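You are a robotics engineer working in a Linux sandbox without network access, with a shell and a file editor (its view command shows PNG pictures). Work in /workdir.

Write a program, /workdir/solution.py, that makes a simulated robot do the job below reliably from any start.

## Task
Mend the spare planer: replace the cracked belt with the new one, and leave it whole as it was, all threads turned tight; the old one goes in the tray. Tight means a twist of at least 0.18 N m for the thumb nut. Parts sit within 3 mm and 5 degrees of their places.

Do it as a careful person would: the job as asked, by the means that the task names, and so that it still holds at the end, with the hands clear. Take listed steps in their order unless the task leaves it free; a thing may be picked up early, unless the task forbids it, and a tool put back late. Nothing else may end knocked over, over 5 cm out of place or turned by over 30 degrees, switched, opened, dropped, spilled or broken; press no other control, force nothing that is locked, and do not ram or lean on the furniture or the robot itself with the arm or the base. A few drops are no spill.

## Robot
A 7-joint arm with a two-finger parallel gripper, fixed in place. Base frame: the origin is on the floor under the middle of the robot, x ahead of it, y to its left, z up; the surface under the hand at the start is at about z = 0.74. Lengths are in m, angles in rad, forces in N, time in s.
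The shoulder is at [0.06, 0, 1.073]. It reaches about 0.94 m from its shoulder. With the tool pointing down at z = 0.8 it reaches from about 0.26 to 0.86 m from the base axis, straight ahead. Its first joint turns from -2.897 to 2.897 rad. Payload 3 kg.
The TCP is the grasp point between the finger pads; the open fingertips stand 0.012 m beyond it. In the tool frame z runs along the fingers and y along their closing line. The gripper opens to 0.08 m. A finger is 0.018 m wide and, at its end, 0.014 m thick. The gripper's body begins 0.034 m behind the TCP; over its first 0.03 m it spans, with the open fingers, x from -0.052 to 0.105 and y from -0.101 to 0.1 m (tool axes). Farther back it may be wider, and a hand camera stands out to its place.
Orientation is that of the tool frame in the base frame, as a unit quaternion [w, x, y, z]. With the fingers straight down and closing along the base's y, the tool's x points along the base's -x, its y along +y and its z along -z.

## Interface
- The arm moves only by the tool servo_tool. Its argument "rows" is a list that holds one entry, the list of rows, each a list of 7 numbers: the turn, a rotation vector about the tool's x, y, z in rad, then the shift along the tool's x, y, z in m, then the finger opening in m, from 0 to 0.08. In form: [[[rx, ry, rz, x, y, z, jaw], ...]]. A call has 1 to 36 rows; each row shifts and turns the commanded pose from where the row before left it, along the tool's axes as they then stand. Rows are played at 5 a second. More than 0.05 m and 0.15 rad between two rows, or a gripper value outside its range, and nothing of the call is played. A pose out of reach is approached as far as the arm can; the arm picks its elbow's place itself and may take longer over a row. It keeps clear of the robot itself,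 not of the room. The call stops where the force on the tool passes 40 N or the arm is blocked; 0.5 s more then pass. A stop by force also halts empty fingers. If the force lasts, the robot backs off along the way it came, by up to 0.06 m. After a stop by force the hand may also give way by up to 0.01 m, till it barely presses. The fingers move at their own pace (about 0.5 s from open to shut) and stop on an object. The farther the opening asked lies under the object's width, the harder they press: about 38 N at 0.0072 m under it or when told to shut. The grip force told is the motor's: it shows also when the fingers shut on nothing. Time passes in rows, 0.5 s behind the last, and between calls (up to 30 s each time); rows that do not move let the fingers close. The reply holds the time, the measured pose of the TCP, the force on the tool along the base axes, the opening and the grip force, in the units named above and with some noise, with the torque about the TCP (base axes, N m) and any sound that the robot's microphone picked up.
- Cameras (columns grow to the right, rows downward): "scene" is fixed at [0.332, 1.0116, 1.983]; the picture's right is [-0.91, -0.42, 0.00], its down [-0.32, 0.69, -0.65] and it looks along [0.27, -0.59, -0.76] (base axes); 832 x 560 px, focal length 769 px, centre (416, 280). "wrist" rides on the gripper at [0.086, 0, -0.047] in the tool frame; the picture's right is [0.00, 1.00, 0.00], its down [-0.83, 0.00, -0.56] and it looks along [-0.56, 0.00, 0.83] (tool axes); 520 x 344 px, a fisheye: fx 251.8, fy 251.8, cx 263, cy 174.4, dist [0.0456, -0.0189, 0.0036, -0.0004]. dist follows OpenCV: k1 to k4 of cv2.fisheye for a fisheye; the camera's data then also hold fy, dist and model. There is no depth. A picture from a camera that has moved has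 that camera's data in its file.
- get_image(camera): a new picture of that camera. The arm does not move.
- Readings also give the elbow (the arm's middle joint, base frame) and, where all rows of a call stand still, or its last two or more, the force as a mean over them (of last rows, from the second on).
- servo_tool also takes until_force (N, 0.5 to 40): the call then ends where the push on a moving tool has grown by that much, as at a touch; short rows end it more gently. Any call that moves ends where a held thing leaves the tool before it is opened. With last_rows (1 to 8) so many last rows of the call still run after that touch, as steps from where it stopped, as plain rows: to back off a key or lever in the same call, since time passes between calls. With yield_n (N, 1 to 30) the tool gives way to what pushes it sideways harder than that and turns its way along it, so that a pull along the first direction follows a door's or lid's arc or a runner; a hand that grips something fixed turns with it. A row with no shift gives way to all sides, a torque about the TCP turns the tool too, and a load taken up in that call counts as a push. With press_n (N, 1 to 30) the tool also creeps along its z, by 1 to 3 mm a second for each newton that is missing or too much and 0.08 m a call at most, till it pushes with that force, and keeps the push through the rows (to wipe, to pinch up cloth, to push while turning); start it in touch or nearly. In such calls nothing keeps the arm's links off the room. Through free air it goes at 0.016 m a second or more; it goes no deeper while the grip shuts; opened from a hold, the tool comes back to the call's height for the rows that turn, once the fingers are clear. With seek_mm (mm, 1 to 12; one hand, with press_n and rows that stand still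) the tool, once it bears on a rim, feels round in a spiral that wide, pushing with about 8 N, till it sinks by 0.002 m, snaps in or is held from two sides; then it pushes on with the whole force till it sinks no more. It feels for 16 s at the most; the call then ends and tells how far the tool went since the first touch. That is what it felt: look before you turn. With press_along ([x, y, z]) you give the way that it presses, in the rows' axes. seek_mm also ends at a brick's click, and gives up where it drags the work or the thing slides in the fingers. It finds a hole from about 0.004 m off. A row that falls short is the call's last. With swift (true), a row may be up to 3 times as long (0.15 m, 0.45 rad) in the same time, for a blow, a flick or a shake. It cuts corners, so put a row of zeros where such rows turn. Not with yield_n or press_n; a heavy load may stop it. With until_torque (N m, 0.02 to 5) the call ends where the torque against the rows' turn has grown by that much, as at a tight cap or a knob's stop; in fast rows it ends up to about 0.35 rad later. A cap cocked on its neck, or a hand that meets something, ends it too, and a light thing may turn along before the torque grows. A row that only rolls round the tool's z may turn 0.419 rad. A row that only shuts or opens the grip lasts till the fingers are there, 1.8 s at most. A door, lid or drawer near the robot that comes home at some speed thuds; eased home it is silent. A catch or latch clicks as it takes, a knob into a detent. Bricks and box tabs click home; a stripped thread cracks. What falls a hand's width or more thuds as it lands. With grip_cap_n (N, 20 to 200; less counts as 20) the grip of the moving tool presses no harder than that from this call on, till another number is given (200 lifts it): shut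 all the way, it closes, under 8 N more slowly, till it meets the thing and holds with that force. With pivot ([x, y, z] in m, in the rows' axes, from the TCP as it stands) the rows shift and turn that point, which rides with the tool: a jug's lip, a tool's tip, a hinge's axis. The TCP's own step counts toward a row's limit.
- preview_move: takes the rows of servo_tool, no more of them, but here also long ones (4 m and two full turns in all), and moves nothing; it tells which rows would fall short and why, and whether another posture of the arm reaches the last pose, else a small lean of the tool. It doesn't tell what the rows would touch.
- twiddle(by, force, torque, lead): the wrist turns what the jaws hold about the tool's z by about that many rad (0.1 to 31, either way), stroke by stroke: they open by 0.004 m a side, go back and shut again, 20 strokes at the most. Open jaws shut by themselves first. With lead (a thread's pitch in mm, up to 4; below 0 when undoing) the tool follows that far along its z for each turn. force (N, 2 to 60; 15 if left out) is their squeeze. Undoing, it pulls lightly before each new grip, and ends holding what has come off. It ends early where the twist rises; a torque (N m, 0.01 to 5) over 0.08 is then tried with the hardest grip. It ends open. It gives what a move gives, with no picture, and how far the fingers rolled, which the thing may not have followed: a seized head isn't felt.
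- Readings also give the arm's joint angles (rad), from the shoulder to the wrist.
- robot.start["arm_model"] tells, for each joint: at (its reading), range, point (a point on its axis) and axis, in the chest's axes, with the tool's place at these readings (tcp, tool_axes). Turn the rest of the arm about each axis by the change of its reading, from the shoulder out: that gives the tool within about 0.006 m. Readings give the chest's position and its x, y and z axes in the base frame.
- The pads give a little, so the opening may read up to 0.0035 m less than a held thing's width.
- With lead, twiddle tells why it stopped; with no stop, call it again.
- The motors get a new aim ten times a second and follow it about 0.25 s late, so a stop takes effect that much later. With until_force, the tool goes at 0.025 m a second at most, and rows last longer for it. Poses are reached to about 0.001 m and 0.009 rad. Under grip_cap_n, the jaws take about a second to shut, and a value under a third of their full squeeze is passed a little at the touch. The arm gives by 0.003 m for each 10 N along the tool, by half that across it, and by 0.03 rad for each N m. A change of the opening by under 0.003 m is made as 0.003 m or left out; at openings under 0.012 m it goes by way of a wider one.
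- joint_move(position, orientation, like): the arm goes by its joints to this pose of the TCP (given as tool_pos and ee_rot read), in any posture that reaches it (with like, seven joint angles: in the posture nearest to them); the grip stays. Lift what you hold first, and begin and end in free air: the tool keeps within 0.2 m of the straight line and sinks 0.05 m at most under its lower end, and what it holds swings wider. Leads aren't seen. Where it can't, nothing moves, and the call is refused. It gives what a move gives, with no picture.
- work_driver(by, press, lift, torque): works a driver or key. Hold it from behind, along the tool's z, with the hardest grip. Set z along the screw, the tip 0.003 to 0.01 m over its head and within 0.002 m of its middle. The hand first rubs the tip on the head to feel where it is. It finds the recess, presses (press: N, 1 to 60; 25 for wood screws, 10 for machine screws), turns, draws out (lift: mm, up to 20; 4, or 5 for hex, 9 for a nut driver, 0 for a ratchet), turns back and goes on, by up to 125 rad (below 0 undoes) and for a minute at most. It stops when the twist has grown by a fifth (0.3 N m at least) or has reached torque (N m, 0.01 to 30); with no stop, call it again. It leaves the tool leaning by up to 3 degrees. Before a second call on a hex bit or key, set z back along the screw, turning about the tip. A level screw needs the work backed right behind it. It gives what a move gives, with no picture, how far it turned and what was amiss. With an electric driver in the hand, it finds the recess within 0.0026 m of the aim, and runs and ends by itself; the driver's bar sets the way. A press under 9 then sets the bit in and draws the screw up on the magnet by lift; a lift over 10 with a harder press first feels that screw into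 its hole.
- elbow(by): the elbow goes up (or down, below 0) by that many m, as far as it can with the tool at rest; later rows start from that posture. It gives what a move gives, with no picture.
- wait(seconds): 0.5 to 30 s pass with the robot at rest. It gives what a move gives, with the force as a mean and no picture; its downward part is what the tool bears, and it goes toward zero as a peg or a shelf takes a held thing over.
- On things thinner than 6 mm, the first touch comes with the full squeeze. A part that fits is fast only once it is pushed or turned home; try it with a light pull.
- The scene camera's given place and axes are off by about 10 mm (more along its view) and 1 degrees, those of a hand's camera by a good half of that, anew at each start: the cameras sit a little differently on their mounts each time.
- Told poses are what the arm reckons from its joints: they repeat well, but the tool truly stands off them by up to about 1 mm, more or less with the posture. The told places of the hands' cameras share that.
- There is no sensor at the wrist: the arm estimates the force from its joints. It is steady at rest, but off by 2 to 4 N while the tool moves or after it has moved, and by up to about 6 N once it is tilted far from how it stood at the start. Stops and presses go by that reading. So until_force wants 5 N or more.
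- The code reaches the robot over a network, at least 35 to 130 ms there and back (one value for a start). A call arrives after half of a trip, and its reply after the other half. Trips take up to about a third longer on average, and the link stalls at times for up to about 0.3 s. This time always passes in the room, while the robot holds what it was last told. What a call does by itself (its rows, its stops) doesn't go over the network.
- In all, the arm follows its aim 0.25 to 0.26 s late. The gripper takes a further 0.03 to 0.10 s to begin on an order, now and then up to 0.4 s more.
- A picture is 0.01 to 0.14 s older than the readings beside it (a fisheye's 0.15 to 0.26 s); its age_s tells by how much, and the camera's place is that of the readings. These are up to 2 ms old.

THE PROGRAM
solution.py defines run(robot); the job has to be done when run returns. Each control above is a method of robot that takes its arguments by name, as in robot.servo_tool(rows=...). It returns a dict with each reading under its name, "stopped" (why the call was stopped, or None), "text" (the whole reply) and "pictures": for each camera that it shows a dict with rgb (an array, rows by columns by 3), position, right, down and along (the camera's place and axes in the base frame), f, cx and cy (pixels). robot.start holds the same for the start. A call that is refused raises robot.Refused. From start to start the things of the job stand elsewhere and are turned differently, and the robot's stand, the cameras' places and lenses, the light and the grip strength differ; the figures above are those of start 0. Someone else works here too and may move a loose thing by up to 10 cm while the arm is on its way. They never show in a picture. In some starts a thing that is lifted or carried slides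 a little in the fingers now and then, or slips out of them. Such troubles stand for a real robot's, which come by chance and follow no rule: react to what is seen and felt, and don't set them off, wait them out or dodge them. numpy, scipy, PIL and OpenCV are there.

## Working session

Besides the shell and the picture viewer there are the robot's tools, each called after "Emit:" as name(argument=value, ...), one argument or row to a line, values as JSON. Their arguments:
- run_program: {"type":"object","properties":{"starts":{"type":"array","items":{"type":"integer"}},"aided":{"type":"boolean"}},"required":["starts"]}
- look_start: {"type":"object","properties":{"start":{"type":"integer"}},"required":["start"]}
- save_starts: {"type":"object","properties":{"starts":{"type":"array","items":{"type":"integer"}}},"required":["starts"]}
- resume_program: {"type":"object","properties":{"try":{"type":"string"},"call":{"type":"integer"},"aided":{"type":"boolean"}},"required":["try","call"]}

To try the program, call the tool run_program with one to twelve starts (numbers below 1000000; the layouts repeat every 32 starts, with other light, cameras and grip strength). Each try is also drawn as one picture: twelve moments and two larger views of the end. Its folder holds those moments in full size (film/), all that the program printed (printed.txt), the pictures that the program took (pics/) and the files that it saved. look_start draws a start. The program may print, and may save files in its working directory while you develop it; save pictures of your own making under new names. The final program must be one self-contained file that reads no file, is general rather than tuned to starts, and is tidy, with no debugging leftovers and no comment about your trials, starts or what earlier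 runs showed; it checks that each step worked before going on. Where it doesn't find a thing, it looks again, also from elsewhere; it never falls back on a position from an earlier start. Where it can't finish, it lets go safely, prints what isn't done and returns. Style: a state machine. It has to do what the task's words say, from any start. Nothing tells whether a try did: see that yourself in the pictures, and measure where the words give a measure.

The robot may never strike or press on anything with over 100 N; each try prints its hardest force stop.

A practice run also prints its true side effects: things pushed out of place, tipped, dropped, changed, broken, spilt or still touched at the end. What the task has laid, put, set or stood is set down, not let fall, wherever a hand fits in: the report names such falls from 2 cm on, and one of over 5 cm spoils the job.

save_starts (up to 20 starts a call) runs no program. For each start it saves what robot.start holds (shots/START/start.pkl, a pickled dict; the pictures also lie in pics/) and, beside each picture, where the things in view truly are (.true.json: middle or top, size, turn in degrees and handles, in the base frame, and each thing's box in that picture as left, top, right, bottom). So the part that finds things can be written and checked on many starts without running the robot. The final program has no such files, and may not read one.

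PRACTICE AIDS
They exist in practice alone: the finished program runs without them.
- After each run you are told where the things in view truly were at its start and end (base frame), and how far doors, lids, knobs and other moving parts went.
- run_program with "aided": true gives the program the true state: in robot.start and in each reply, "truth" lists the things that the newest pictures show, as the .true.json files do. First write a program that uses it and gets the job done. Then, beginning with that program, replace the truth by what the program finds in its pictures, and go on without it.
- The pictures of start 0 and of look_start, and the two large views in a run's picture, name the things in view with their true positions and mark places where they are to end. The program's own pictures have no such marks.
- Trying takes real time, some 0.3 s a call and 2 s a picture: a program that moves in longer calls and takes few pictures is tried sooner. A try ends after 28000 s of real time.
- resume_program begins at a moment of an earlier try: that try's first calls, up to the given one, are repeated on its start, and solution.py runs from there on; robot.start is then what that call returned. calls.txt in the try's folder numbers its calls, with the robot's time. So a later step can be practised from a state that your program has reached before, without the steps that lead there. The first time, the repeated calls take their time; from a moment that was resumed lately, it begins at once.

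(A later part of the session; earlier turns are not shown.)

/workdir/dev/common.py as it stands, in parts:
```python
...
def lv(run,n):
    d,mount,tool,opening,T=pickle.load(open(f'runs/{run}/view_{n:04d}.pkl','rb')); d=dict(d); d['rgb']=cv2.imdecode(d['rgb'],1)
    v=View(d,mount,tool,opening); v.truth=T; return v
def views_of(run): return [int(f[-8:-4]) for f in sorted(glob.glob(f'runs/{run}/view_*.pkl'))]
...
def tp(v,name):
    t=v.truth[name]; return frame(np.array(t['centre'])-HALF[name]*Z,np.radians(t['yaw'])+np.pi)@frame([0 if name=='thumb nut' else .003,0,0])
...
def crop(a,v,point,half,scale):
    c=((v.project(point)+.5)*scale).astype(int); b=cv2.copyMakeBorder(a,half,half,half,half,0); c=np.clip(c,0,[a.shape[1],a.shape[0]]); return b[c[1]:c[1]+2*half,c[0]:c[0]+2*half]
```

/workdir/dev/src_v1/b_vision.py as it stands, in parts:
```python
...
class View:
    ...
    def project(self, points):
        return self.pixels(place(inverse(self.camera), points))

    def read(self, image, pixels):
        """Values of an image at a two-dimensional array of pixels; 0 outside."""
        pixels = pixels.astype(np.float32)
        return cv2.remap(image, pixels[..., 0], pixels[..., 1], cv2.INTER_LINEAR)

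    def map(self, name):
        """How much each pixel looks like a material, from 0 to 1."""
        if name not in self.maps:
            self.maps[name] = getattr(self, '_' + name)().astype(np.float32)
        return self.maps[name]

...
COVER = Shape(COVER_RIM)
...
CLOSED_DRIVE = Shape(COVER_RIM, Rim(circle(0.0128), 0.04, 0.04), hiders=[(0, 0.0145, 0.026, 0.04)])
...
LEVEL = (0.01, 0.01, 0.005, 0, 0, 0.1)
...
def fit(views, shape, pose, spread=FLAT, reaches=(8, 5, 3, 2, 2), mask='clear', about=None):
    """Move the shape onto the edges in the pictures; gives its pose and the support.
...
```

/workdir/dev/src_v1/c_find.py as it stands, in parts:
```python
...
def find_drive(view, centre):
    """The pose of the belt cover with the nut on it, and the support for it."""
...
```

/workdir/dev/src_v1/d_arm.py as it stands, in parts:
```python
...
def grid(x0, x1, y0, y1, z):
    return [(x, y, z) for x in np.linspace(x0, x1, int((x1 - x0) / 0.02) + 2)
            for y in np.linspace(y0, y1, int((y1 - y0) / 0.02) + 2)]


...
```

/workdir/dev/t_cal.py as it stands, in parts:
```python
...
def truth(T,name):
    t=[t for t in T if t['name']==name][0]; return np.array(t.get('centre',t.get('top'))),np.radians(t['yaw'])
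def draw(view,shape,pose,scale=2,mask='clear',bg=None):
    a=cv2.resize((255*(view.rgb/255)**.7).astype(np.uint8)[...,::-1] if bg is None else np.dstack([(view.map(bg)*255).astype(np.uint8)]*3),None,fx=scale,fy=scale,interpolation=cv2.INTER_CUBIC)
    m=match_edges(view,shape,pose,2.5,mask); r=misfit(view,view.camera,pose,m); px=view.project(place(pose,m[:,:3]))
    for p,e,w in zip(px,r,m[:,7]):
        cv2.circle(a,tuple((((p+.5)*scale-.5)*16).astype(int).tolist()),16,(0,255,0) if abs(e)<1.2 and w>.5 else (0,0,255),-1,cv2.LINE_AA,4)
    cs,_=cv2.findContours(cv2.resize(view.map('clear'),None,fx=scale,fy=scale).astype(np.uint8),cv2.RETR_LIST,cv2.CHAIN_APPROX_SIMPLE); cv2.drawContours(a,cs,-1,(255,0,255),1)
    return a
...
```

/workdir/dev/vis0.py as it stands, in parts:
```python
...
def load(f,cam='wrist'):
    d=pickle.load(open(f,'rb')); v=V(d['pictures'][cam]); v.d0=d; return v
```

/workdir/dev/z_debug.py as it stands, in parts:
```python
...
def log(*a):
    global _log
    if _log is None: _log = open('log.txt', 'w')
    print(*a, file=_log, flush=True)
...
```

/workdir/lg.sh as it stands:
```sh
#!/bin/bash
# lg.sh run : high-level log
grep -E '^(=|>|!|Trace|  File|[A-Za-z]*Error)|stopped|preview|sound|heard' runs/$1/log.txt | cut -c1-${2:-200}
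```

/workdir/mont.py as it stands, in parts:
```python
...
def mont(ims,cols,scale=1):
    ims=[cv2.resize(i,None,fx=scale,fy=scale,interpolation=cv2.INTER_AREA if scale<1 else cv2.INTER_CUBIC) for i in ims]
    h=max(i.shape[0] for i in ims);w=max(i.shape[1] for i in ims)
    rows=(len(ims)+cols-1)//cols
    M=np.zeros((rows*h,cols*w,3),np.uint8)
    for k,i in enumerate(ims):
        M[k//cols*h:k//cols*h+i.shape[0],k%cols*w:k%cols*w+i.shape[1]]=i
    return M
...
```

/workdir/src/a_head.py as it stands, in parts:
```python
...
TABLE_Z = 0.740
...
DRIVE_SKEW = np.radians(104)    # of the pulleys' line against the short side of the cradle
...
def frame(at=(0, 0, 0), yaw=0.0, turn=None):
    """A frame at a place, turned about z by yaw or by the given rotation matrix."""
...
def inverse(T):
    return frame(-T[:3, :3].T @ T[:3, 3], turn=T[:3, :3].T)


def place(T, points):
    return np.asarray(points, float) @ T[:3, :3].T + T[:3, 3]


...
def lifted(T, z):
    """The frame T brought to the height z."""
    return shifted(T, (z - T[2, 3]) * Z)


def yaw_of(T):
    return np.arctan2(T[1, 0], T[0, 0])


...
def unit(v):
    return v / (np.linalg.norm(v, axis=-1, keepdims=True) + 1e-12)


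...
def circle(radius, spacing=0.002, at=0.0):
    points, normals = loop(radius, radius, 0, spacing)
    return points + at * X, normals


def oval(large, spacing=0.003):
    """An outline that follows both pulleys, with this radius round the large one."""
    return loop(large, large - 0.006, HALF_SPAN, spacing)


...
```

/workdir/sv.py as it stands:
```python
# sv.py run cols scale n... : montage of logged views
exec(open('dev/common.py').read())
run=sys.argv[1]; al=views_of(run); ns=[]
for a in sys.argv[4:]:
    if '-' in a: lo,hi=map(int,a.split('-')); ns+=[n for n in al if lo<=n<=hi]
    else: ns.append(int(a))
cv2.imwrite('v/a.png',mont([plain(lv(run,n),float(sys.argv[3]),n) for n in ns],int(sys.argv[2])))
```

Emit:
run_program(
  starts=[18,19,20,22,23,24,25,26,27,30,17,15],
  aided=true,
)

```text
start 18: the program ran to its end; ended at 670 s after 239 calls; force stops 0; side effects: none; picture: runs/022_start18/film.png
truly, at the start (base frame, m): belt middle [0.604, 0.151, 0.746], turned 79.0 degrees; belt cover middle [0.744, 0.03, 0.908], turned -76.0 degrees; thumb nut middle [0.743, 0.033, 0.928], turned -90.0 degrees; service scrap top [0.768, -0.26, 0.744], turned -88.0 degrees; spare planer middle [0.792, 0.015, 0.846], turned -90.0 degrees
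truly, at the end (base frame, m): belt cover middle [0.743, 0.031, 0.908], turned -76.0 degrees; thumb nut middle [0.742, 0.034, 0.928], turned 174.0 degrees; cracked belt middle [0.759, -0.268, 0.75], turned 152.0 degrees; service scrap top [0.768, -0.26, 0.744], turned -88.0 degrees; spare planer middle [0.791, 0.017, 0.846], turned -90.0 degrees
Trouble in "take the new belt": the fingers came down on something at the new belt
The planer has its new belt.

start 19: the program ran to its end; ended at 769 s after 268 calls; force stops 0; side effects: none; picture: runs/022_start19/film.png
truly, at the start (base frame, m): belt middle [0.767, 0.398, 0.746], turned -68.0 degrees; belt cover middle [0.744, 0.13, 0.908], turned -76.0 degrees; thumb nut middle [0.743, 0.133, 0.928], turned -90.0 degrees; service scrap top [0.768, -0.16, 0.744], turned -88.0 degrees; spare planer middle [0.792, 0.115, 0.846], turned -90.0 degrees
truly, at the end (base frame, m): belt cover middle [0.743, 0.13, 0.908], turned -76.0 degrees; thumb nut middle [0.742, 0.133, 0.928], turned 92.0 degrees; cracked belt middle [0.78, -0.169, 0.75], turned 151.0 degrees; service scrap top [0.768, -0.16, 0.744], turned -88.0 degrees; spare planer middle [0.791, 0.115, 0.846], turned -90.0 degrees
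Trouble in "put the belt cover back": the part has slipped out of the fingers
Trouble in "put the thumb nut on its stud": the thumb nut has moved in the fingers
The planer has its new belt.

start 20: the program ran to its end; ended at 286 s after 103 calls; force stops 0; side effects: none; picture: runs/022_start20/film.png
truly, at the start (base frame, m): belt middle [0.776, 0.257, 0.746], turned -26.0 degrees; belt cover middle [0.794, 0.03, 0.908], turned -76.0 degrees; thumb nut middle [0.793, 0.033, 0.928], turned -90.0 degrees; service scrap top [0.818, -0.26, 0.744], turned -88.0 degrees
truly, at the end (base frame, m): belt middle [0.776, 0.257, 0.746], turned -26.0 degrees; belt cover middle [0.794, 0.03, 0.908], turned -76.0 degrees; thumb nut middle [0.603, 0.023, 0.747], turned -68.0 degrees; service scrap top [0.818, -0.26, 0.744], turned -88.0 degrees; spare planer middle [0.842, 0.016, 0.846], turned -90.0 degrees
Trouble in "take off the belt cover": the drive is not where it was
Trouble in "take off the belt cover": the drive is not where it was
Trouble in "take off the belt cover": the drive is not where it was
Trouble in "take off the belt cover": the drive is not where it was
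Trouble in "take off the belt cover": the drive is not where it was
Trouble in "take off the belt cover": the drive is not where it was
Trouble in "take off the belt cover": the drive is not where it was
Not done: take off the belt cover; lay the belt cover aside; take off the cracked belt; lay the cracked belt in the tray; take the new belt; put the new belt on the pulleys; take the belt cover; put the belt cover back; take the thumb nut; put the thumb nut on its stud; turn the thumb nut tight

start 22: the program ran to its end; ended at 929 s after 493 calls; force stops 0; side effects: none; picture: runs/022_start22/film.png
truly, at the start (base frame, m): belt middle [0.798, 0.32, 0.746], turned 120.0 degrees; belt cover middle [0.794, 0.03, 0.908], turned -76.0 degrees; thumb nut middle [0.793, 0.033, 0.928], turned -90.0 degrees; service scrap top [0.818, -0.26, 0.744], turned -88.0 degrees
truly, at the end (base frame, m): belt cover middle [0.793, 0.029, 0.908], turned -76.0 degrees; thumb nut middle [0.792, 0.032, 0.934], turned -41.0 degrees; cracked belt middle [0.81, -0.263, 0.75], turned -43.0 degrees; service scrap top [0.818, -0.26, 0.744], turned -88.0 degrees; tray middle [0.818, -0.26, 0.755], turned -88.0 degrees; spare planer middle [0.842, 0.015, 0.846], turned -90.0 degrees
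Trouble in "take off the thumb nut": the part has slipped out of the fingers
Trouble in "take off the thumb nut": the thumb nut does not stay where it is seen
Trouble in "take the thumb nut": the thumb nut is not to be seen
Trouble in "take the thumb nut": the thumb nut is not to be seen
Trouble in "take the thumb nut": the thumb nut is not to be seen
Trouble in "take the thumb nut": the thumb nut is not to be seen
Trouble in "take the thumb nut": the thumb nut is not to be seen
Trouble in "take the thumb nut": the thumb nut is not to be seen
Trouble in "take the thumb nut": the thumb nut is not to be seen
Not done: take the thumb nut; put the thumb nut on its stud; turn the thumb nut tight

start 23: the program ran to its end; ended at 737 s after 229 calls; force stops 0; side effects: none; picture: runs/022_start23/film.png
truly, at the start (base frame, m): belt middle [0.765, 0.378, 0.746], turned -144.0 degrees; belt cover middle [0.744, -0.02, 0.908], turned -76.0 degrees; thumb nut middle [0.743, -0.017, 0.928], turned -90.0 degrees; service scrap top [0.768, -0.31, 0.744], turned -88.0 degrees
truly, at the end (base frame, m): belt cover middle [0.746, -0.022, 0.908], turned -76.0 degrees; thumb nut middle [0.745, -0.018, 0.928], turned 92.0 degrees; cracked belt middle [0.785, -0.311, 0.75], turned -27.0 degrees; service scrap top [0.768, -0.31, 0.744], turned -88.0 degrees; spare planer middle [0.794, -0.036, 0.846], turned -90.0 degrees
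The planer has its new belt.

start 24: the program ran to its end; ended at 663 s after 210 calls; force stops 0; side effects: none; picture: runs/022_start24/film.png
truly, at the start (base frame, m): belt middle [0.394, 0.661, 0.746], turned 38.0 degrees; belt cover middle [0.576, 0.476, 0.908], turned -31.0 degrees; thumb nut middle [0.573, 0.478, 0.928], turned -45.0 degrees; service scrap top [0.798, 0.288, 0.744], turned -43.0 degrees
truly, at the end (base frame, m): belt cover middle [0.576, 0.476, 0.908], turned -31.0 degrees; thumb nut middle [0.573, 0.477, 0.928], turned -134.0 degrees; cracked belt middle [0.794, 0.283, 0.75], turned 1.0 degrees; service scrap top [0.798, 0.288, 0.744], turned -43.0 degrees; spare planer middle [0.62, 0.5, 0.846], turned -45.0 degrees
The planer has its new belt.

start 25: the program ran to its end; ended at 655 s after 221 calls; force stops 0; side effects: none; picture: runs/022_start25/film.png
truly, at the start (base frame, m): belt middle [0.7, 0.171, 0.746], turned -93.0 degrees; belt cover middle [0.694, -0.07, 0.908], turned -76.0 degrees; thumb nut middle [0.693, -0.067, 0.928], turned -90.0 degrees; service scrap top [0.718, -0.36, 0.744], turned -88.0 degrees
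truly, at the end (base frame, m): belt cover middle [0.694, -0.07, 0.908], turned -76.0 degrees; thumb nut middle [0.693, -0.067, 0.928], turned -176.0 degrees; cracked belt middle [0.707, -0.369, 0.75], turned 152.0 degrees; service scrap top [0.718, -0.36, 0.744], turned -88.0 degrees; spare planer middle [0.742, -0.084, 0.846], turned -90.0 degrees
The planer has its new belt.

start 26: the program ran to its end; ended at 702 s after 231 calls; force stops 0; side effects: none; picture: runs/022_start26/film.png
truly, at the start (base frame, m): belt middle [0.48, 0.68, 0.746], turned 138.0 degrees; belt cover middle [0.576, 0.476, 0.908], turned -31.0 degrees; thumb nut middle [0.573, 0.478, 0.928], turned -45.0 degrees; service scrap top [0.798, 0.288, 0.744], turned -43.0 degrees; spare planer middle [0.62, 0.5, 0.846], turned -45.0 degrees
truly, at the end (base frame, m): belt cover middle [0.577, 0.477, 0.908], turned -31.0 degrees; thumb nut middle [0.574, 0.478, 0.928], turned 158.0 degrees; cracked belt middle [0.796, 0.283, 0.75], turned 2.0 degrees; service scrap top [0.798, 0.288, 0.744], turned -43.0 degrees; spare planer middle [0.621, 0.501, 0.846], turned -45.0 degrees
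The planer has its new belt.

start 27: the program ran to its end; ended at 667 s after 239 calls; force stops 0; side effects: none; picture: runs/022_start27/film.png
truly, at the start (base frame, m): belt middle [0.335, 0.69, 0.746], turned -9.0 degrees; belt cover middle [0.505, 0.547, 0.908], turned -31.0 degrees; thumb nut middle [0.503, 0.548, 0.928], turned -45.0 degrees; service scrap top [0.727, 0.359, 0.744], turned -43.0 degrees
truly, at the end (base frame, m): belt cover middle [0.505, 0.546, 0.908], turned -30.0 degrees; thumb nut middle [0.502, 0.548, 0.928], turned -68.0 degrees; cracked belt middle [0.725, 0.344, 0.75], turned -163.0 degrees; service scrap top [0.727, 0.359, 0.744], turned -43.0 degrees; spare planer middle [0.549, 0.57, 0.846], turned -45.0 degrees
Trouble in "take the thumb nut": the part has slipped out of the fingers
Trouble in "take the thumb nut": the fingers have not got the thumb nut
The planer has its new belt.

start 30: the program ran to its end; ended at 523 s after 241 calls; force stops 0; side effects: none; picture: runs/022_start30/film.png
truly, at the start (base frame, m): belt middle [0.799, 0.139, 0.746], turned -106.0 degrees; belt cover middle [0.744, -0.12, 0.908], turned -76.0 degrees; thumb nut middle [0.743, -0.117, 0.928], turned -90.0 degrees; service scrap top [0.768, -0.41, 0.744], turned -88.0 degrees
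truly, at the end (base frame, m): belt middle [0.799, 0.139, 0.746], turned -106.0 degrees; belt cover middle [0.744, -0.12, 0.908], turned -76.0 degrees; thumb nut middle [0.743, -0.117, 0.928], turned -90.0 degrees; service scrap top [0.768, -0.41, 0.744], turned -88.0 degrees
Trouble in "find the planer, the tray and the new belt": the views of the drive do not agree
Trouble in "find the planer, the tray and the new belt": the views of the drive do not agree
Trouble in "find the planer, the tray and the new belt": row 1 steps farther than a row can; nothing moved
Trouble in "find the planer, the tray and the new belt": row 1 steps farther than a row can; nothing moved
Trouble in "find the planer, the tray and the new belt": the views of the drive do not agree
Trouble in "find the planer, the tray and the new belt": row 1 steps farther than a row can; nothing moved
Trouble in "find the planer, the tray and the new belt": row 1 steps farther than a row can; nothing moved
Not done: find the planer, the tray and the new belt; take off the thumb nut; lay the thumb nut aside; take off the belt cover; lay the belt cover aside; take off the cracked belt; lay the cracked belt in the tray; take the new belt; put the new belt on the pulleys; take the belt cover; put the belt cover back; take the thumb nut; put the thumb nut on its stud; turn the thumb nut tight

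start 17: the program ran to its end; ended at 731 s after 257 calls; force stops 0; side effects: none; picture: runs/022_start17/film.png
truly, at the start (base frame, m): belt middle [0.818, 0.107, 0.746], turned -68.0 degrees; belt cover middle [0.694, -0.12, 0.908], turned -76.0 degrees; thumb nut middle [0.693, -0.117, 0.928], turned -90.0 degrees; service scrap top [0.718, -0.41, 0.744], turned -88.0 degrees
truly, at the end (base frame, m): belt cover middle [0.693, -0.121, 0.908], turned -76.0 degrees; thumb nut middle [0.692, -0.118, 0.928], turned -167.0 degrees; cracked belt middle [0.732, -0.413, 0.75], turned -28.0 degrees; service scrap top [0.718, -0.41, 0.744], turned -88.0 degrees; spare planer middle [0.741, -0.135, 0.846], turned -90.0 degrees
Trouble in "take the belt cover": the part has slipped out of the fingers
Trouble in "put the belt cover back": the belt cover does not go over the drive
The planer has its new belt.

start 15: the program ran to its end; ended at 628 s after 210 calls; force stops 0; side effects: none; picture: runs/022_start15/film.png
truly, at the start (base frame, m): belt middle [0.679, 0.426, 0.746], turned 36.0 degrees; belt cover middle [0.744, 0.03, 0.908], turned -76.0 degrees; thumb nut middle [0.743, 0.033, 0.928], turned -90.0 degrees; service scrap top [0.768, -0.26, 0.744], turned -88.0 degrees
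truly, at the end (base frame, m): belt cover middle [0.743, 0.029, 0.908], turned -76.0 degrees; thumb nut middle [0.742, 0.032, 0.928], turned -179.0 degrees; cracked belt middle [0.76, -0.269, 0.75], turned 151.0 degrees; service scrap top [0.768, -0.26, 0.744], turned -88.0 degrees; spare planer middle [0.791, 0.015, 0.846], turned -90.0 degrees
The planer has its new belt.
```

```bash
cd /workdir; ./lg.sh 022_start30 160 | head -24; ./lg.sh 022_start20 160 | sed -n '12,30p'; python3 sv.py 022_start30 3 1 3-30
```

```text
=== survey (call 0, cpu 1)
> find_planer [728.1 -117.4 896.0 yaw -67.2 tilt 0.0]
! calibrate_camera: the views of the drive do not agree
=== survey (call 32, cpu 2)
> find_planer [727.0 -117.5 896.0 yaw -67.3 tilt 0.0]
! calibrate_camera: the views of the drive do not agree
=== survey (call 64, cpu 4)
=== survey (call 99, cpu 8)
=== survey (call 134, cpu 11)
> find_planer [727.0 -117.6 896.0 yaw -67.4 tilt 0.0]
! calibrate_camera: the views of the drive do not agree
=== survey (call 166, cpu 13)
=== survey (call 201, cpu 17)
=== park_nut (call 52, cpu 3)
> choose ('[603.0 23.1 755.0 yaw 180.2 lean [ 0. -0.]]', 0.469, '')
> inspect ('thumb nut', 'tool on part', '[-0.0 -0.0 15.2 yaw -120.0 lean [-0.  0.]]', 'part', '[602.7 23.2 789.0 yaw -59.5 tilt 0.2]', 0.57)
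> choose ('[603.0 23.1 755.2 yaw 180.2 lean [-0.  0.]]', 0.469, '')
  #60 servo 8 {'until_force': 6} t=248.4 p=[0.6035, 0.0231, 0.7558] F=[-1.5, -1.2, 1.5] w=0.0236 stopped in row 8: the force on the tool changed by as much as w
> clings ('thumb nut', False)
> review ('thumb nut', '[602.7 24.5 740.0 yaw -60.1 tilt 0.0]', 0.88)
=== lift_cover (call 67, cpu 3)
> choose ('[793.7 30.9 915.0 yaw 104.2 lean [ 0. -0.]]', 0.648, 0.0)
! review_drive: the drive is not where it was
! review: the drive is not where it was
=== lift_cover (call 72, cpu 3)
> choose ('[793.7 30.9 915.0 yaw 104.2 lean [ 0. -0.]]', 0.648, 0.0)
! review_drive: the drive is not where it was
! review: the drive is not where it was
=== lift_cover (call 77, cpu 3)
> choose ('[793.7 30.9 915.0 yaw 104.2 lean [ 0. -0.]]', 0.648, 0.0)
! review_drive: the drive is not where it was
! review: the drive is not where it was
```

View /workdir/v/a.png

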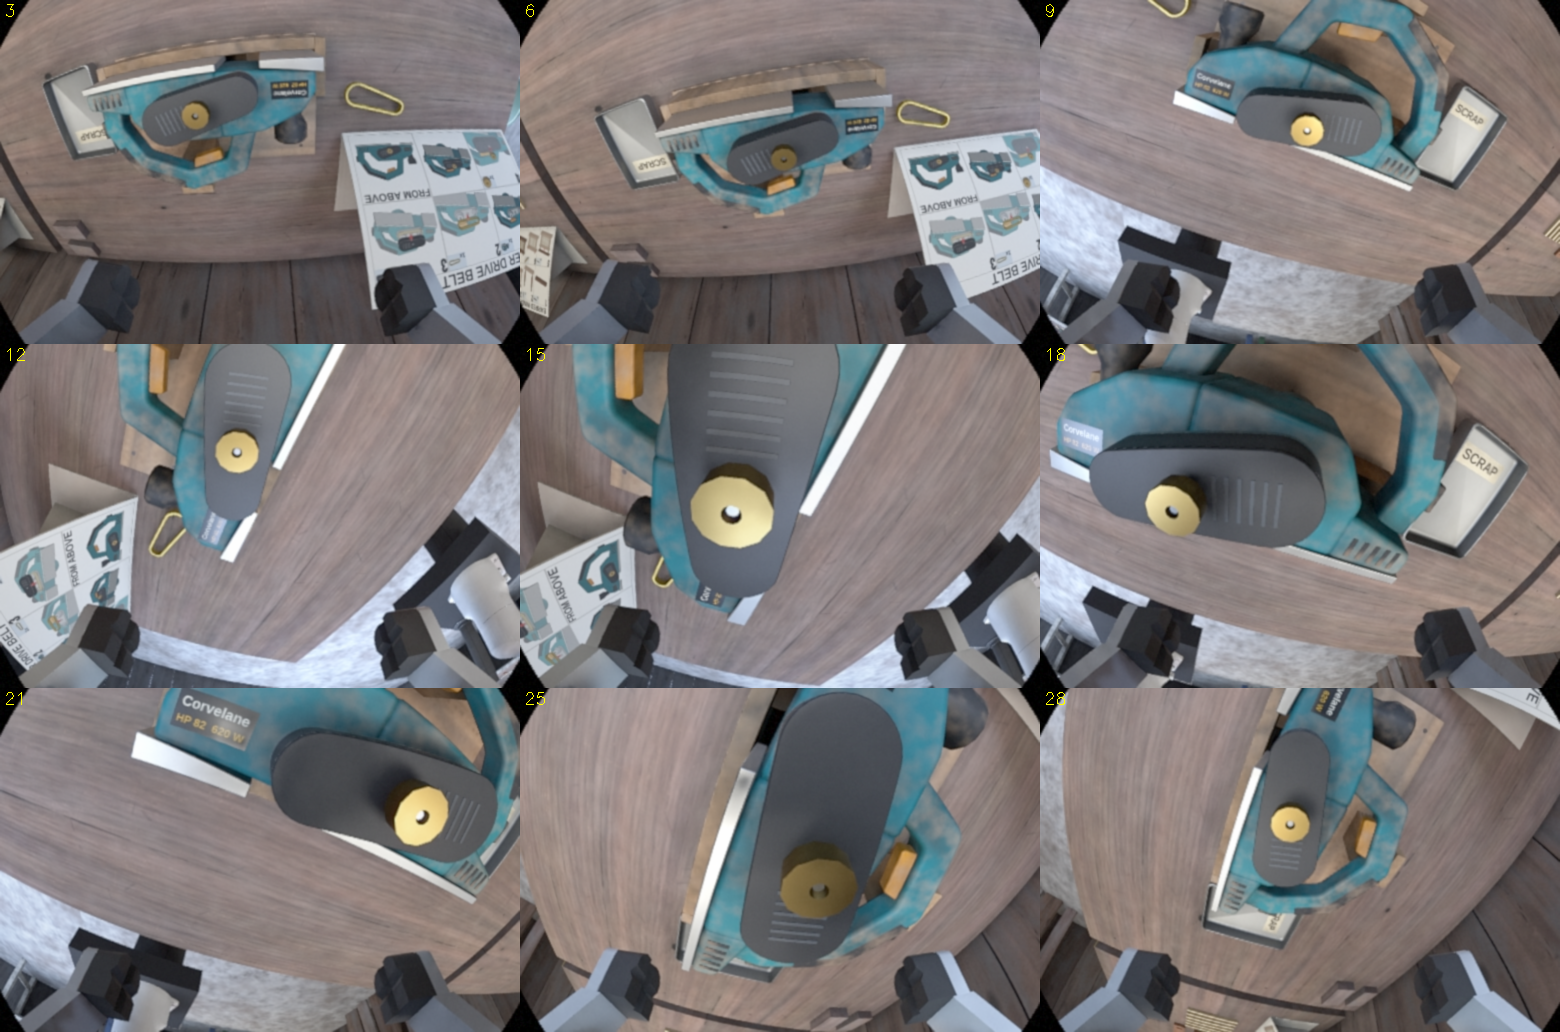

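```bash
cd /workdir && cat > /tmp/t.py <<'EOF'
exec(open('dev/common.py').read())
ims=[]
for n in (3,6):
    v=lv('022_start30',n); T=tp(v,'belt cover'); print(v.truth['belt cover'])
    p,b=find_drive(v,T[:3,3]); print(p[:3,3],np.degrees(yaw_of(p)),b)
    q,c=fit([v],CLOSED_DRIVE,T,LEVEL,(12,8,5,3,3,2)); print(q[:3,3],np.degrees(yaw_of(q)),c)
    for P in (p,q): ims.append(crop(draw(v,CLOSED_DRIVE,P,3),v,T[:3,3],240,3))
    ims.append(crop(draw(v,CLOSED_DRIVE,q,3,bg='black'),v,T[:3,3],240,3))
v=lv('022_start20',[n for n in views_of('022_start20') if n>67][0]); T=tp(v,'belt cover')
q,c=fit([v],COVER,T); print(c)
ims+= [draw(v,COVER,q,1),draw(v,COVER,q,1,bg='black'),np.clip(v.map('balanced'),0,255).astype(np.uint8)[...,::-1]]
cv2.imwrite('v/a.png',mont(ims,3))
EOF
python3 /tmp/t.py
```

```text
{'name': 'belt cover', 'centre': [0.744, -0.12, 0.908], 'size': [0.128, 0.053, 0.025], 'yaw': -76.0, 'tilt': 0, 'foot_top_z': [0.896, 0.921]}
[ 0.7258989  -0.11826092  0.91541494] 103.67539398717919 0.8742525302967825
[ 0.72588556 -0.11825896  0.91542414] 103.66120238357857 0.8760735457697948
{'name': 'belt cover', 'centre': [0.744, -0.12, 0.908], 'size': [0.128, 0.053, 0.025], 'yaw': -76.0, 'tilt': 0, 'foot_top_z': [0.896, 0.921]}
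[ 0.72803725 -0.11735534  0.91193056] -67.22226179710331 0.5442655259835805
[ 0.7260756  -0.1170412   0.91496873] 103.90141998040687 0.7949459552236483
0.23718867960919454
```

View /workdir/v/a.png

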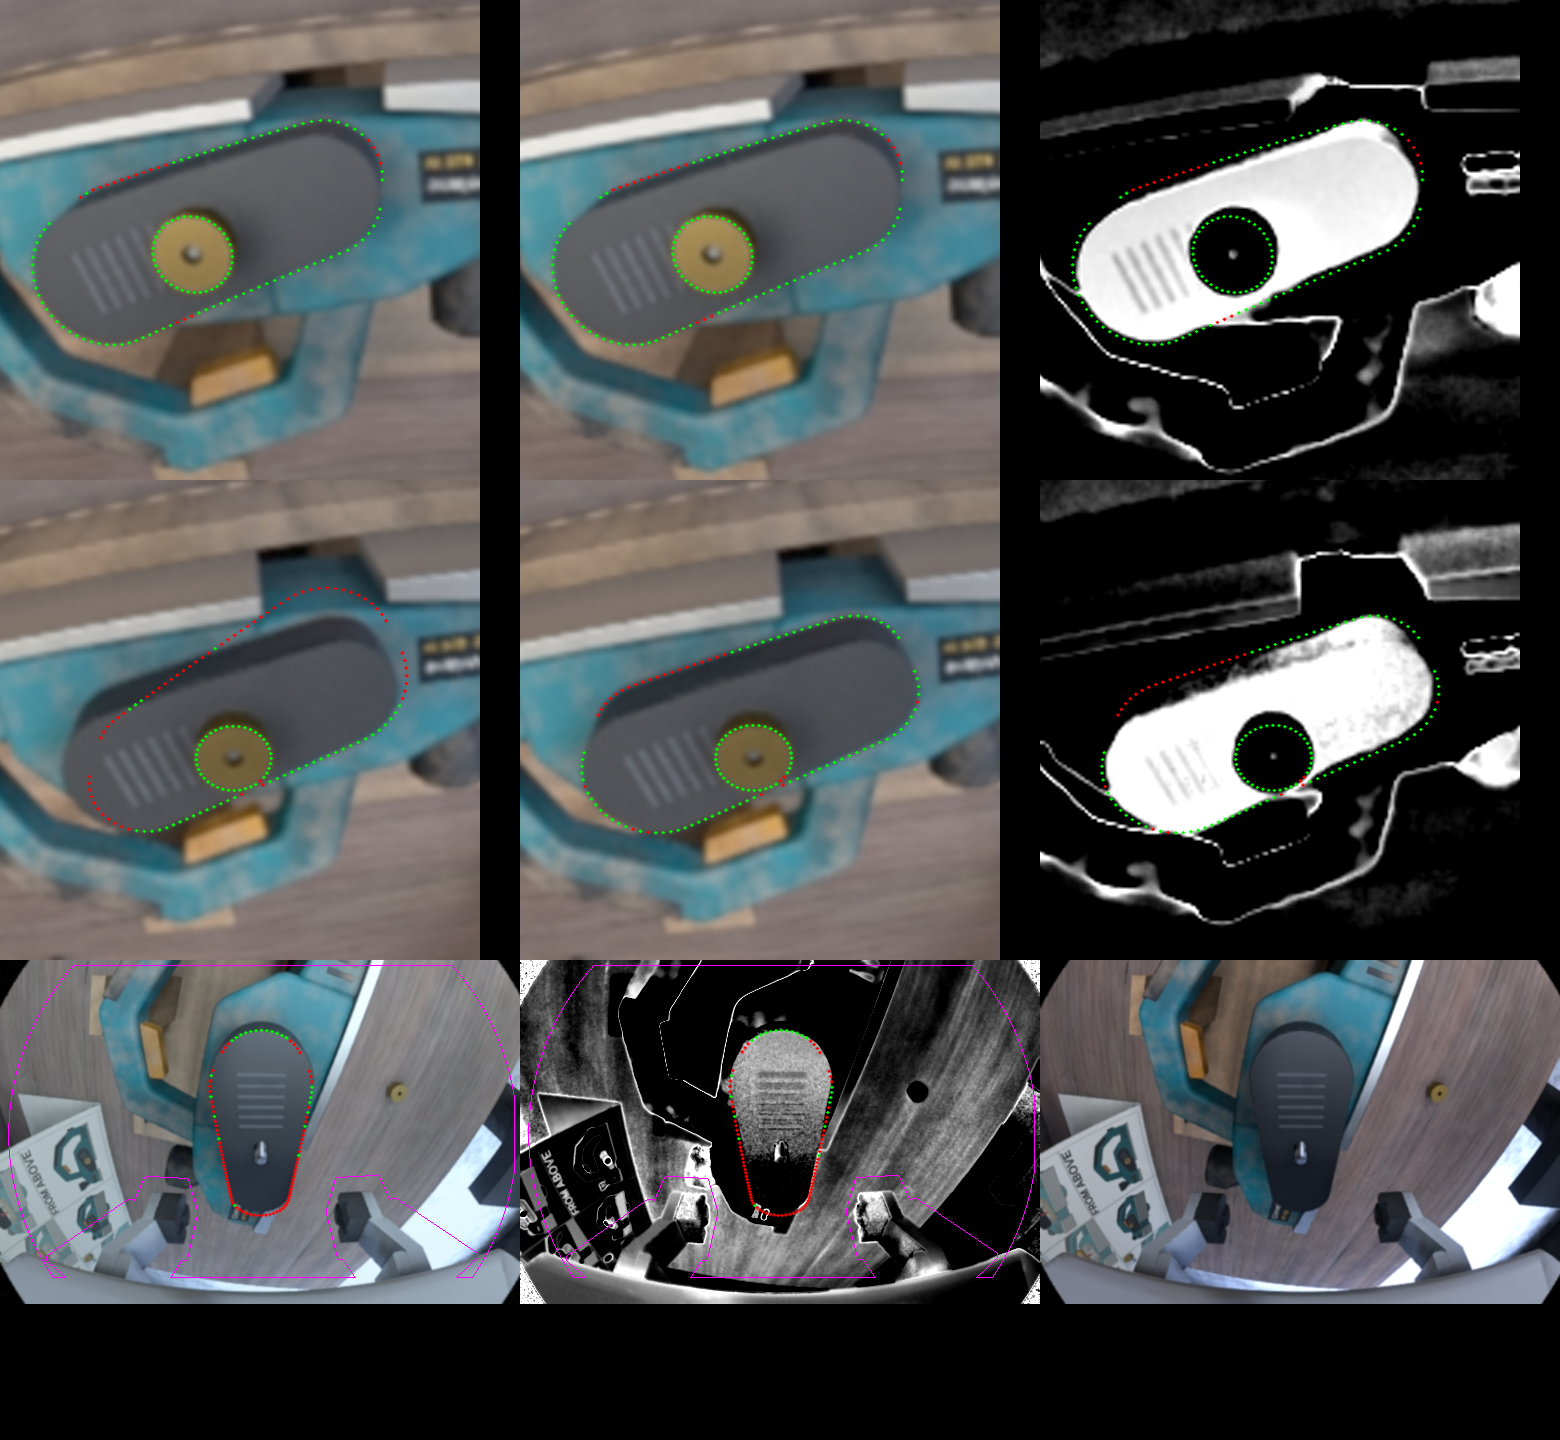

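```bash
cd /workdir && cat > dev/t_col.py <<'EOF'
exec(open('dev/common.py').read())
def load_state(run):
    f=sorted(glob.glob(f'runs/{run}/state_*.pkl')); return pickle.load(open(f[min(1,len(f)-1)],'rb'))
def sample(v,pts):
    px=v.project(pts)[None]; ok=v.read(v.map('clear'),px)[0]>.99
    return v.read(v.rgb,px)[0][ok]
def chrom(c): c=c+2; return np.c_[np.log(c[:,0]/c[:,1]),np.log(c[:,2]/c[:,1]),c.mean(1)]
if __name__=='__main__':
  for d in sorted(glob.glob('runs/02[0-2]_*')):
    run=d[5:]; s=load_state(run)
    if s['drive'] is None: continue
    D=s['drive']; C=lifted(D,TABLE_Z)@frame(yaw=-DRIVE_SKEW)
    tab=place(C,grid(-.28,-.17,-.15,.15,0)); cov=place(D,[(x,y,.025) for x in np.arange(.022,.055,.004) for y in (-.008,0,.008)])
    rows=[]
    for n in views_of(run)[1:10]:
        v=lv(run,n); v.mount=s['mount']
        a,b=sample(v,tab),sample(v,cov); hand=v.rgb[-14:-4,200:320].reshape(-1,3)
        rows.append(np.r_[np.median(chrom(a),0) if len(a)>10 else [np.nan]*3,np.median(chrom(b),0) if len(b)>5 else [np.nan]*3,np.median(chrom(hand),0)])
    rows=np.array(rows)*([100,100,1]*3); m,sd=np.nanmedian(rows,0),np.nanstd(rows,0)
    print(f'{run:12s}',' | '.join(' '.join(f'{m[k]:5.0f}±{sd[k]:<3.0f}' for k in range(j,j+3)) for j in (0,3,6)), '| cov-tab',(m[3:5]-m[:2]).round(),'hand-tab',(m[6:8]-m[:2]).round())
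EOF
python3 dev/t_col.py
```

```text
020_start1      12±0      -2±0     109±3   |    -7±2      13±4      50±9   |    10±7       0±4      94±78  | cov-tab [-19.  15.] hand-tab [-2.  2.]
020_start2       7±0      -2±1     102±5   |   -12±2      12±4      40±10  |    -2±9      -2±8      98±61  | cov-tab [-20.  14.] hand-tab [-9.  0.]
020_start3      13±0      -2±0     117±2   |    -8±2      14±4      53±9   |    12±9      -1±5      69±78  | cov-tab [-21.  16.] hand-tab [-1.  0.]
020_start4      13±0      -4±0      91±5   |    -7±3      10±6      33±7   |     8±9      -4±5      85±73  | cov-tab [-20.  14.] hand-tab [-5.  1.]
020_start5      14±0      -6±1      97±2   |    -6±4      10±10     26±9   |     6±9      -4±6      92±74  | cov-tab [-20.  16.] hand-tab [-8.  2.]
020_start6      14±0       0±1      91±3   |    -5±3      13±4      38±6   |    15±11     -0±7      54±73  | cov-tab [-19.  13.] hand-tab [ 0. -1.]
021_start10     11±1       0±1      87±6   |    -8±4      14±8      36±7   |     9±8       0±6      48±67  | cov-tab [-19.  14.] hand-tab [-2.  0.]
021_start11     15±0      -5±0      88±2   |    -5±4      15±10     32±7   |    11±8      -3±5      95±75  | cov-tab [-20.  20.] hand-tab [-4.  2.]
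021_start13     14±0      -1±0     100±5   |    -7±3      16±4      46±11  |     5±8       1±3      84±76  | cov-tab [-21.  17.] hand-tab [-9.  2.]
021_start14     14±0      -1±0     104±4   |    -5±3      17±8      32±10  |     4±8       1±5     100±73  | cov-tab [-19.  18.] hand-tab [-10.   2.]
021_start15     13±0      -2±1      97±5   |    -6±3      11±4      48±11  |    14±12     -0±10     63±56  | cov-tab [-19.  13.] hand-tab [1. 1.]
021_start16      4±0       3±0      94±3   |   -18±3      20±4      48±12  |    -2±8       5±3      79±75  | cov-tab [-22.  18.] hand-tab [-6.  2.]
021_start17     15±1       0±0      80±5   |    -5±1      20±8      24±8   |    10±7       3±3      65±72  | cov-tab [-20.  20.] hand-tab [-5.  3.]
021_start7       9±0      -1±0      99±5   |   -10±2      14±4      38±9   |     4±7       0±4      94±75  | cov-tab [-19.  15.] hand-tab [-5.  1.]
021_start8      17±0      -4±0      87±4   |    -3±2      11±4      42±10  |    16±9      -1±5      53±83  | cov-tab [-19.  15.] hand-tab [-1.  3.]
021_start9      14±0      -1±0     105±2   |    -5±2      12±3      51±14  |    15±10      1±8      63±48  | cov-tab [-19.  13.] hand-tab [1. 2.]
022_start15     13±0      -2±1      96±5   |    -6±3      11±4      47±12  |    14±12     -1±10     58±59  | cov-tab [-19.  13.] hand-tab [1. 1.]
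022_start17     15±1       0±0      80±5   |    -5±1      20±8      24±8   |    10±7       3±4      65±69  | cov-tab [-20.  20.] hand-tab [-5.  3.]
022_start18     15±0      -8±0      80±2   |    -3±2       5±4      31±6   |    11±9      -7±7      78±70  | cov-tab [-18.  13.] hand-tab [-4.  1.]
022_start19     14±0      -2±1      89±4   |    -2±1       7±5      34±8   |    12±6      -4±2      43±66  | cov-tab [-15.   9.] hand-tab [-1. -2.]
022_start20      1±0       3±0      97±4   |   -22±5      21±9      36±9   |   -16±3      19±5     102±14  | cov-tab [-22.  17.] hand-tab [-16.  16.]
022_start22     13±0      -2±0     105±3   |    -7±2      11±3      52±15  |    11±11      0±9      50±55  | cov-tab [-19.  13.] hand-tab [-2.  3.]
022_start23     15±0      -2±1     109±4   |    -5±3      13±5      45±10  |    15±10     -2±7      75±69  | cov-tab [-20.  15.] hand-tab [-0. -0.]
022_start24     15±0      -3±0     101±4   |    -3±2      10±3      54±13  |    15±11     -1±9      74±46  | cov-tab [-19.  13.] hand-tab [-0.  2.]
022_start25     14±0      -8±0      97±3   |    -6±4       9±8      32±10  |    11±8      -7±6      74±76  | cov-tab [-20.  17.] hand-tab [-2.  1.]
022_start26     20±0      -4±0      86±3   |     1±2      14±8      29±8   |    16±9      -1±4      56±81  | cov-tab [-19.  18.] hand-tab [-4.  3.]
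022_start27     13±0      -1±1     102±6   |    -5±2      12±3      53±14  |    10±11      1±9      58±50  | cov-tab [-18.  12.] hand-tab [-4.  2.]
022_start30     13±8      -2±4      91±7   |    -3±2       7±3      70±12  |     2±9       0±7     124±48  | cov-tab [-17.   9.] hand-tab [-12.   3.]
```

```bash
cd /workdir && cat > dev/t_col2.py <<'EOF'
__name__='x'; exec(open('dev/t_col.py').read())
from collections import defaultdict
S=defaultdict(list)
for d in sorted(glob.glob('runs/02[02]_*')):
    run=d[5:]; s=load_state(run)
    if s['drive'] is None: continue
    D=s['drive']; C=lifted(D,TABLE_Z)@frame(yaw=-DRIVE_SKEW)
    v=lv(run,3); v.mount=s['mount']; g=np.array([108,94,92])/np.median(sample(v,place(C,grid(-.28,-.17,-.15,.15,0))),0)
    for n in views_of(run):
        v=lv(run,n); v.mount=s['mount']; v.rgb=v.rgb*g.astype(np.float32)
        def add(k,p):
            if len(p): S[k].append(sample(v,p))
        def wall(T,r,z):
            p,nn=oval(r,.01); P=place(T,p+z*Z); N=nn@T[:3,:3].T
            return P[(unit(v.eye-P)*N).sum(1)>.35]
        if n<45: add('wood',place(C,[(-.055,y,.05) for y in np.arange(-.15,.12,.03)]) if place(inverse(C),v.eye)[0]<-.1 else [])
        if n<45: add('table',place(C,grid(-.25,-.07,-.15,.15,0)[::7]) if place(inverse(C),v.eye)[0]<-.05 else [])
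        if n<32: add('teal',place(D,[(x,-.035,-.002) for x in (-.03,0,.03)]))
        if v.opening<.06 and n>50 and v.opening<.04: continue
        for name,t in v.truth.items():
            if name not in HALF or t['tilt'] not in (0,180) or np.linalg.norm(v.eye-t['centre'])>.3: continue
            T=tp(v,name)
            if name=='belt cover' and (abs(T[2,3]-.74)<.002 or abs(T[2,3]-.896)<.002) and abs(v.opening-.048)>.004:
                k='T' if T[2,3]<.8 else 'D'
                add('cover top',place(T,[(x,0,.025) for x in (.03,.05)])); add('cover wall'+k,wall(T,.026,.012))
                if k=='T': add('by cover',place(T,oval(.036,.02)[0]))
            if name=='cracked belt' and T[2,3]<.75: add('old wall',wall(T,.02,.006))
            if name=='belt' and T[2,3]<.75 and n<46: add('new wall',wall(T,.02,.006)); add('new top',place(T,oval(.019,.02)[0]+.012*Z))
            if name=='thumb nut': add('nut top',place(T,circle(.008,.01)[0]+.015*Z))
ims=[]
for k,l in S.items():
    c=chrom(np.vstack(l)); c[:,0]-=np.log(110/96); c[:,1]-=np.log(94/96)
    print(f'{k:12s}',len(c),*[np.percentile(c[:,j]*(100 if j<2 else 1),[5,25,50,75,95]).round() for j in range(3)])
    a=np.full((400,400,3),255,np.uint8); cv2.line(a,(200,0),(200,400),(200,200,200)); cv2.line(a,(0,130),(400,130),(200,200,200)); cv2.circle(a,(200,130),20,(200,200,200))
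    for r,b,l_ in c[np.random.permutation(len(c))[:1500]]: cv2.circle(a,(int(200+r*200),int(130-b*200)),1,(0,0,220) if l_<30 else (0,140,0) if l_<70 else (220,0,0),-1)
    cv2.putText(a,k,(4,390),0,.7,0,2); ims.append(a)
cv2.imwrite('v/a.png',mont(ims,4))
EOF
python3 dev/t_col2.py
```

```text
table        1415 [nan nan nan nan nan] [nan nan nan nan nan] [nan nan nan nan nan]
numpy/_core/fromnumeric.py:3860: RuntimeWarning: Mean of empty slice.
  return _methods._mean(a, axis=axis, dtype=dtype,
numpy/_core/_methods.py:136: RuntimeWarning: invalid value encountered in divide
  ret = um.true_divide(
Traceback (most recent call last):
  File "/workdir/dev/t_col2.py", line 35, in <module>
    for r,b,l_ in c[np.random.permutation(len(c))[:1500]]: cv2.circle(a,(int(200+r*200),int(130-b*200)),1,(0,0,220) if l_<30 else (0,140,0) if l_<70 else (220,0,0),-1)
                                                                         ~~~^^^^^^^^^^^
ValueError: cannot convert float NaN to integer
```

View /workdir/v/a.png

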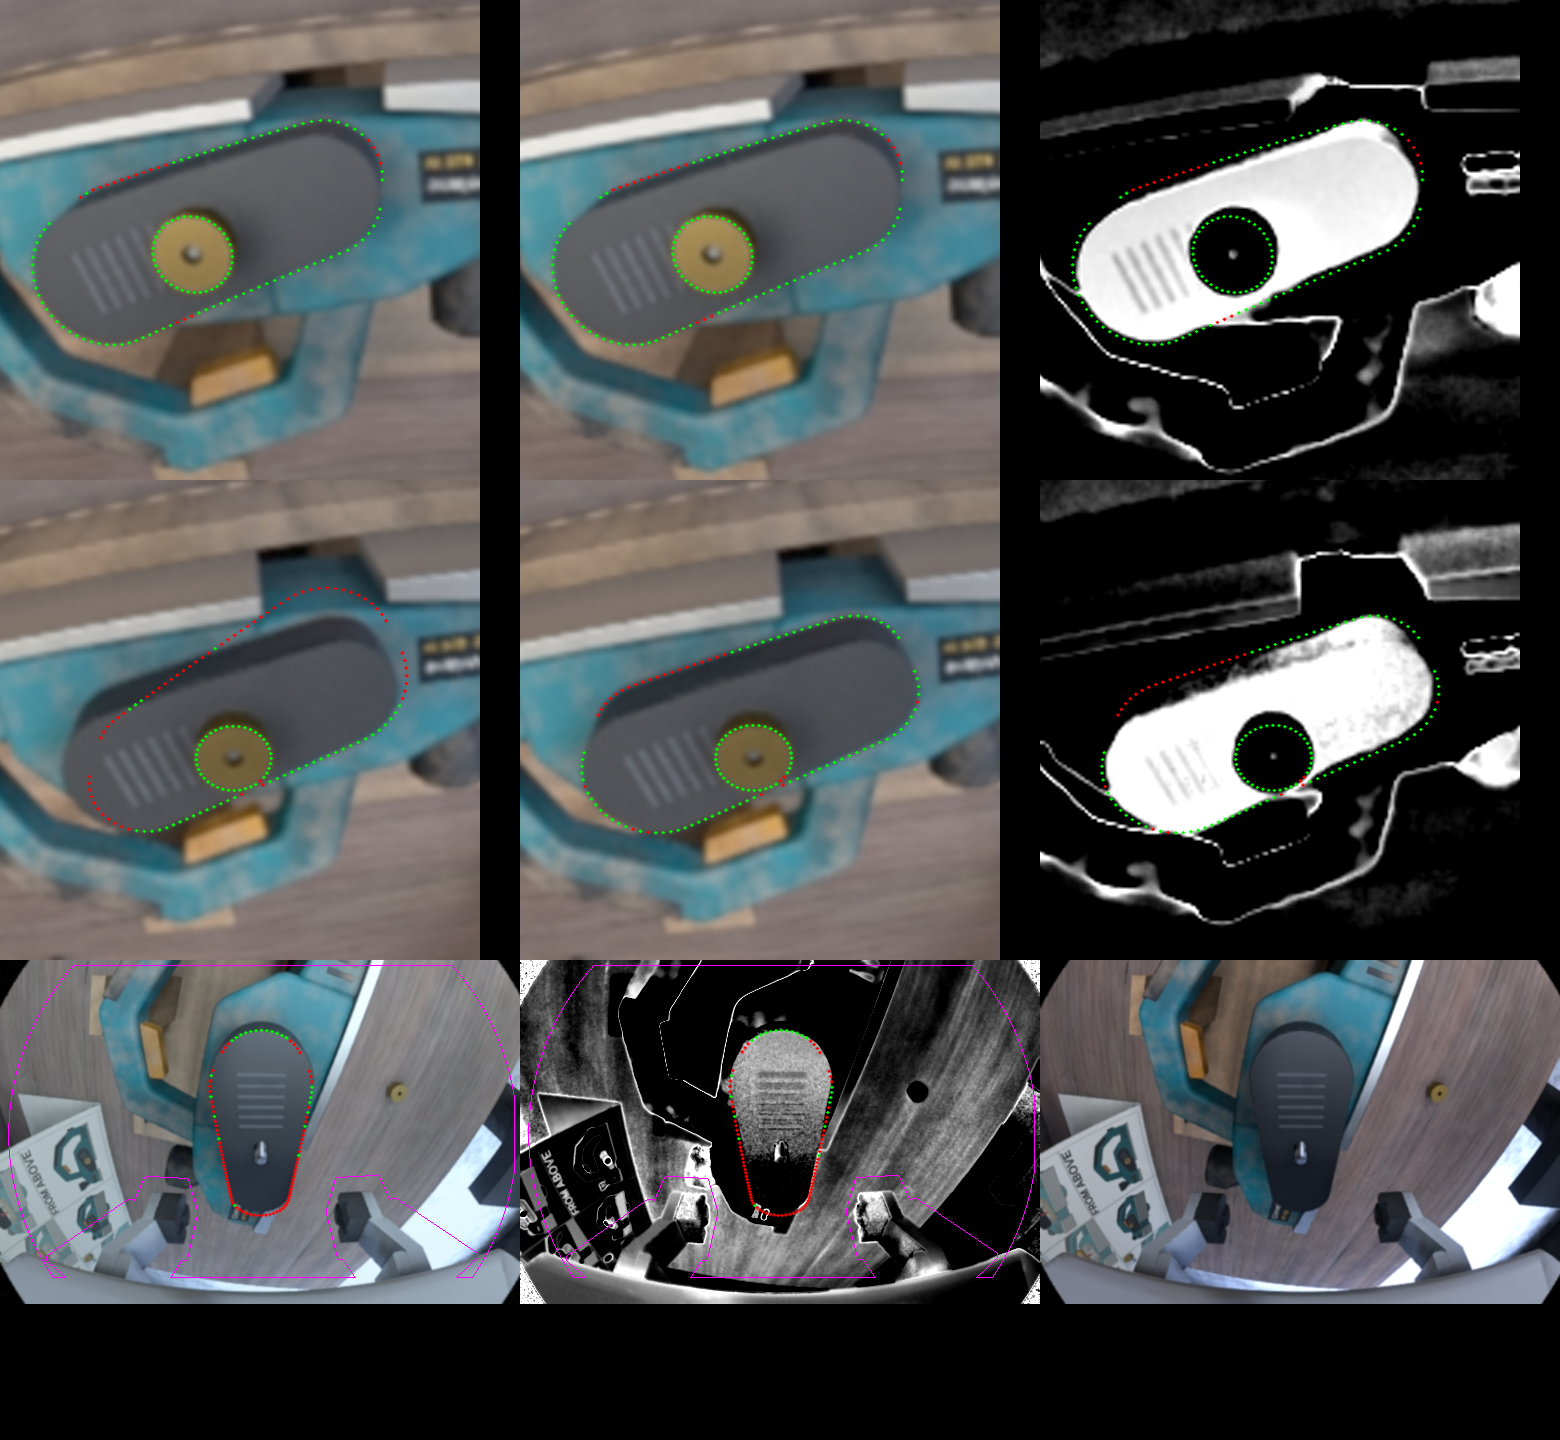

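```bash
cd /workdir && sed -i "s/if s\['drive'\] is None: continue/if s['drive'] is None or run=='022_start30': continue/" dev/t_col2.py && python3 dev/t_col2.py 2>&1 | tail -12
```

```text
numpy/_core/fromnumeric.py:3860: RuntimeWarning: Mean of empty slice.
  return _methods._mean(a, axis=axis, dtype=dtype,
numpy/_core/_methods.py:136: RuntimeWarning: invalid value encountered in divide
  ret = um.true_divide(
table        1378 [nan nan nan nan nan] [nan nan nan nan nan] [nan nan nan nan nan]
Traceback (most recent call last):
  File "/workdir/dev/t_col2.py", line 35, in <module>
    for r,b,l_ in c[np.random.permutation(len(c))[:1500]]: cv2.circle(a,(int(200+r*200),int(130-b*200)),1,(0,0,220) if l_<30 else (0,140,0) if l_<70 else (220,0,0),-1)
                                                                         ~~~^^^^^^^^^^^
ValueError: cannot convert float NaN to integer
```

```bash
cd /workdir && sed -i "s/v=lv(run,3); v.mount/v=lv(run,[n for n in views_of(run) if n<47][-2] if 0 else 3); v.mount/; s/    for n in views_of(run):/    if not np.isfinite(g).all(): continue\n    for n in views_of(run):/" dev/t_col2.py && python3 dev/t_col2.py 2>&1 | tail -11
```

```text
numpy/_core/_methods.py:136: RuntimeWarning: invalid value encountered in divide
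  ret = um.true_divide(
wood         216 [-0.  4.  8. 10. 16.] [-24. -19. -14. -10.  -4.] [54. 60. 66. 73. 81.]
table        325 [-6. -2.  2.  4.  6.] [-5. -3. -1.  2.  6.] [ 70.  81.  90. 100. 109.]
teal         120 [-55. -43. -25. -15.  11.] [-65.   2.   9.  13.  17.] [24. 38. 46. 60. 82.]
nut top      621 [-7.  3. 10. 14. 30.] [-96. -73. -63. -50. -32.] [ 20.  39.  56.  85. 195.]
cover top    121 [-31. -22. -19. -15. -12.] [ 6. 10. 14. 17. 33.] [17. 28. 38. 48. 80.]
cover wallD  127 [-39. -30. -25. -19. -12.] [ 7. 11. 14. 17. 23.] [18. 23. 25. 27. 30.]
cover wallT  5 [-16. -15. -13.  -2.  -2.] [10. 12. 14. 17. 17.] [13. 16. 19. 21. 21.]
by cover     223 [-21.  -8.  -3.   2.   9.] [-9. -2.  2.  8. 20.] [13. 34. 54. 65. 79.]
new top      14 [-5. -3. -2. -2. -1.] [-57. -52. -50. -47. -42.] [123. 146. 152. 164. 170.]
```

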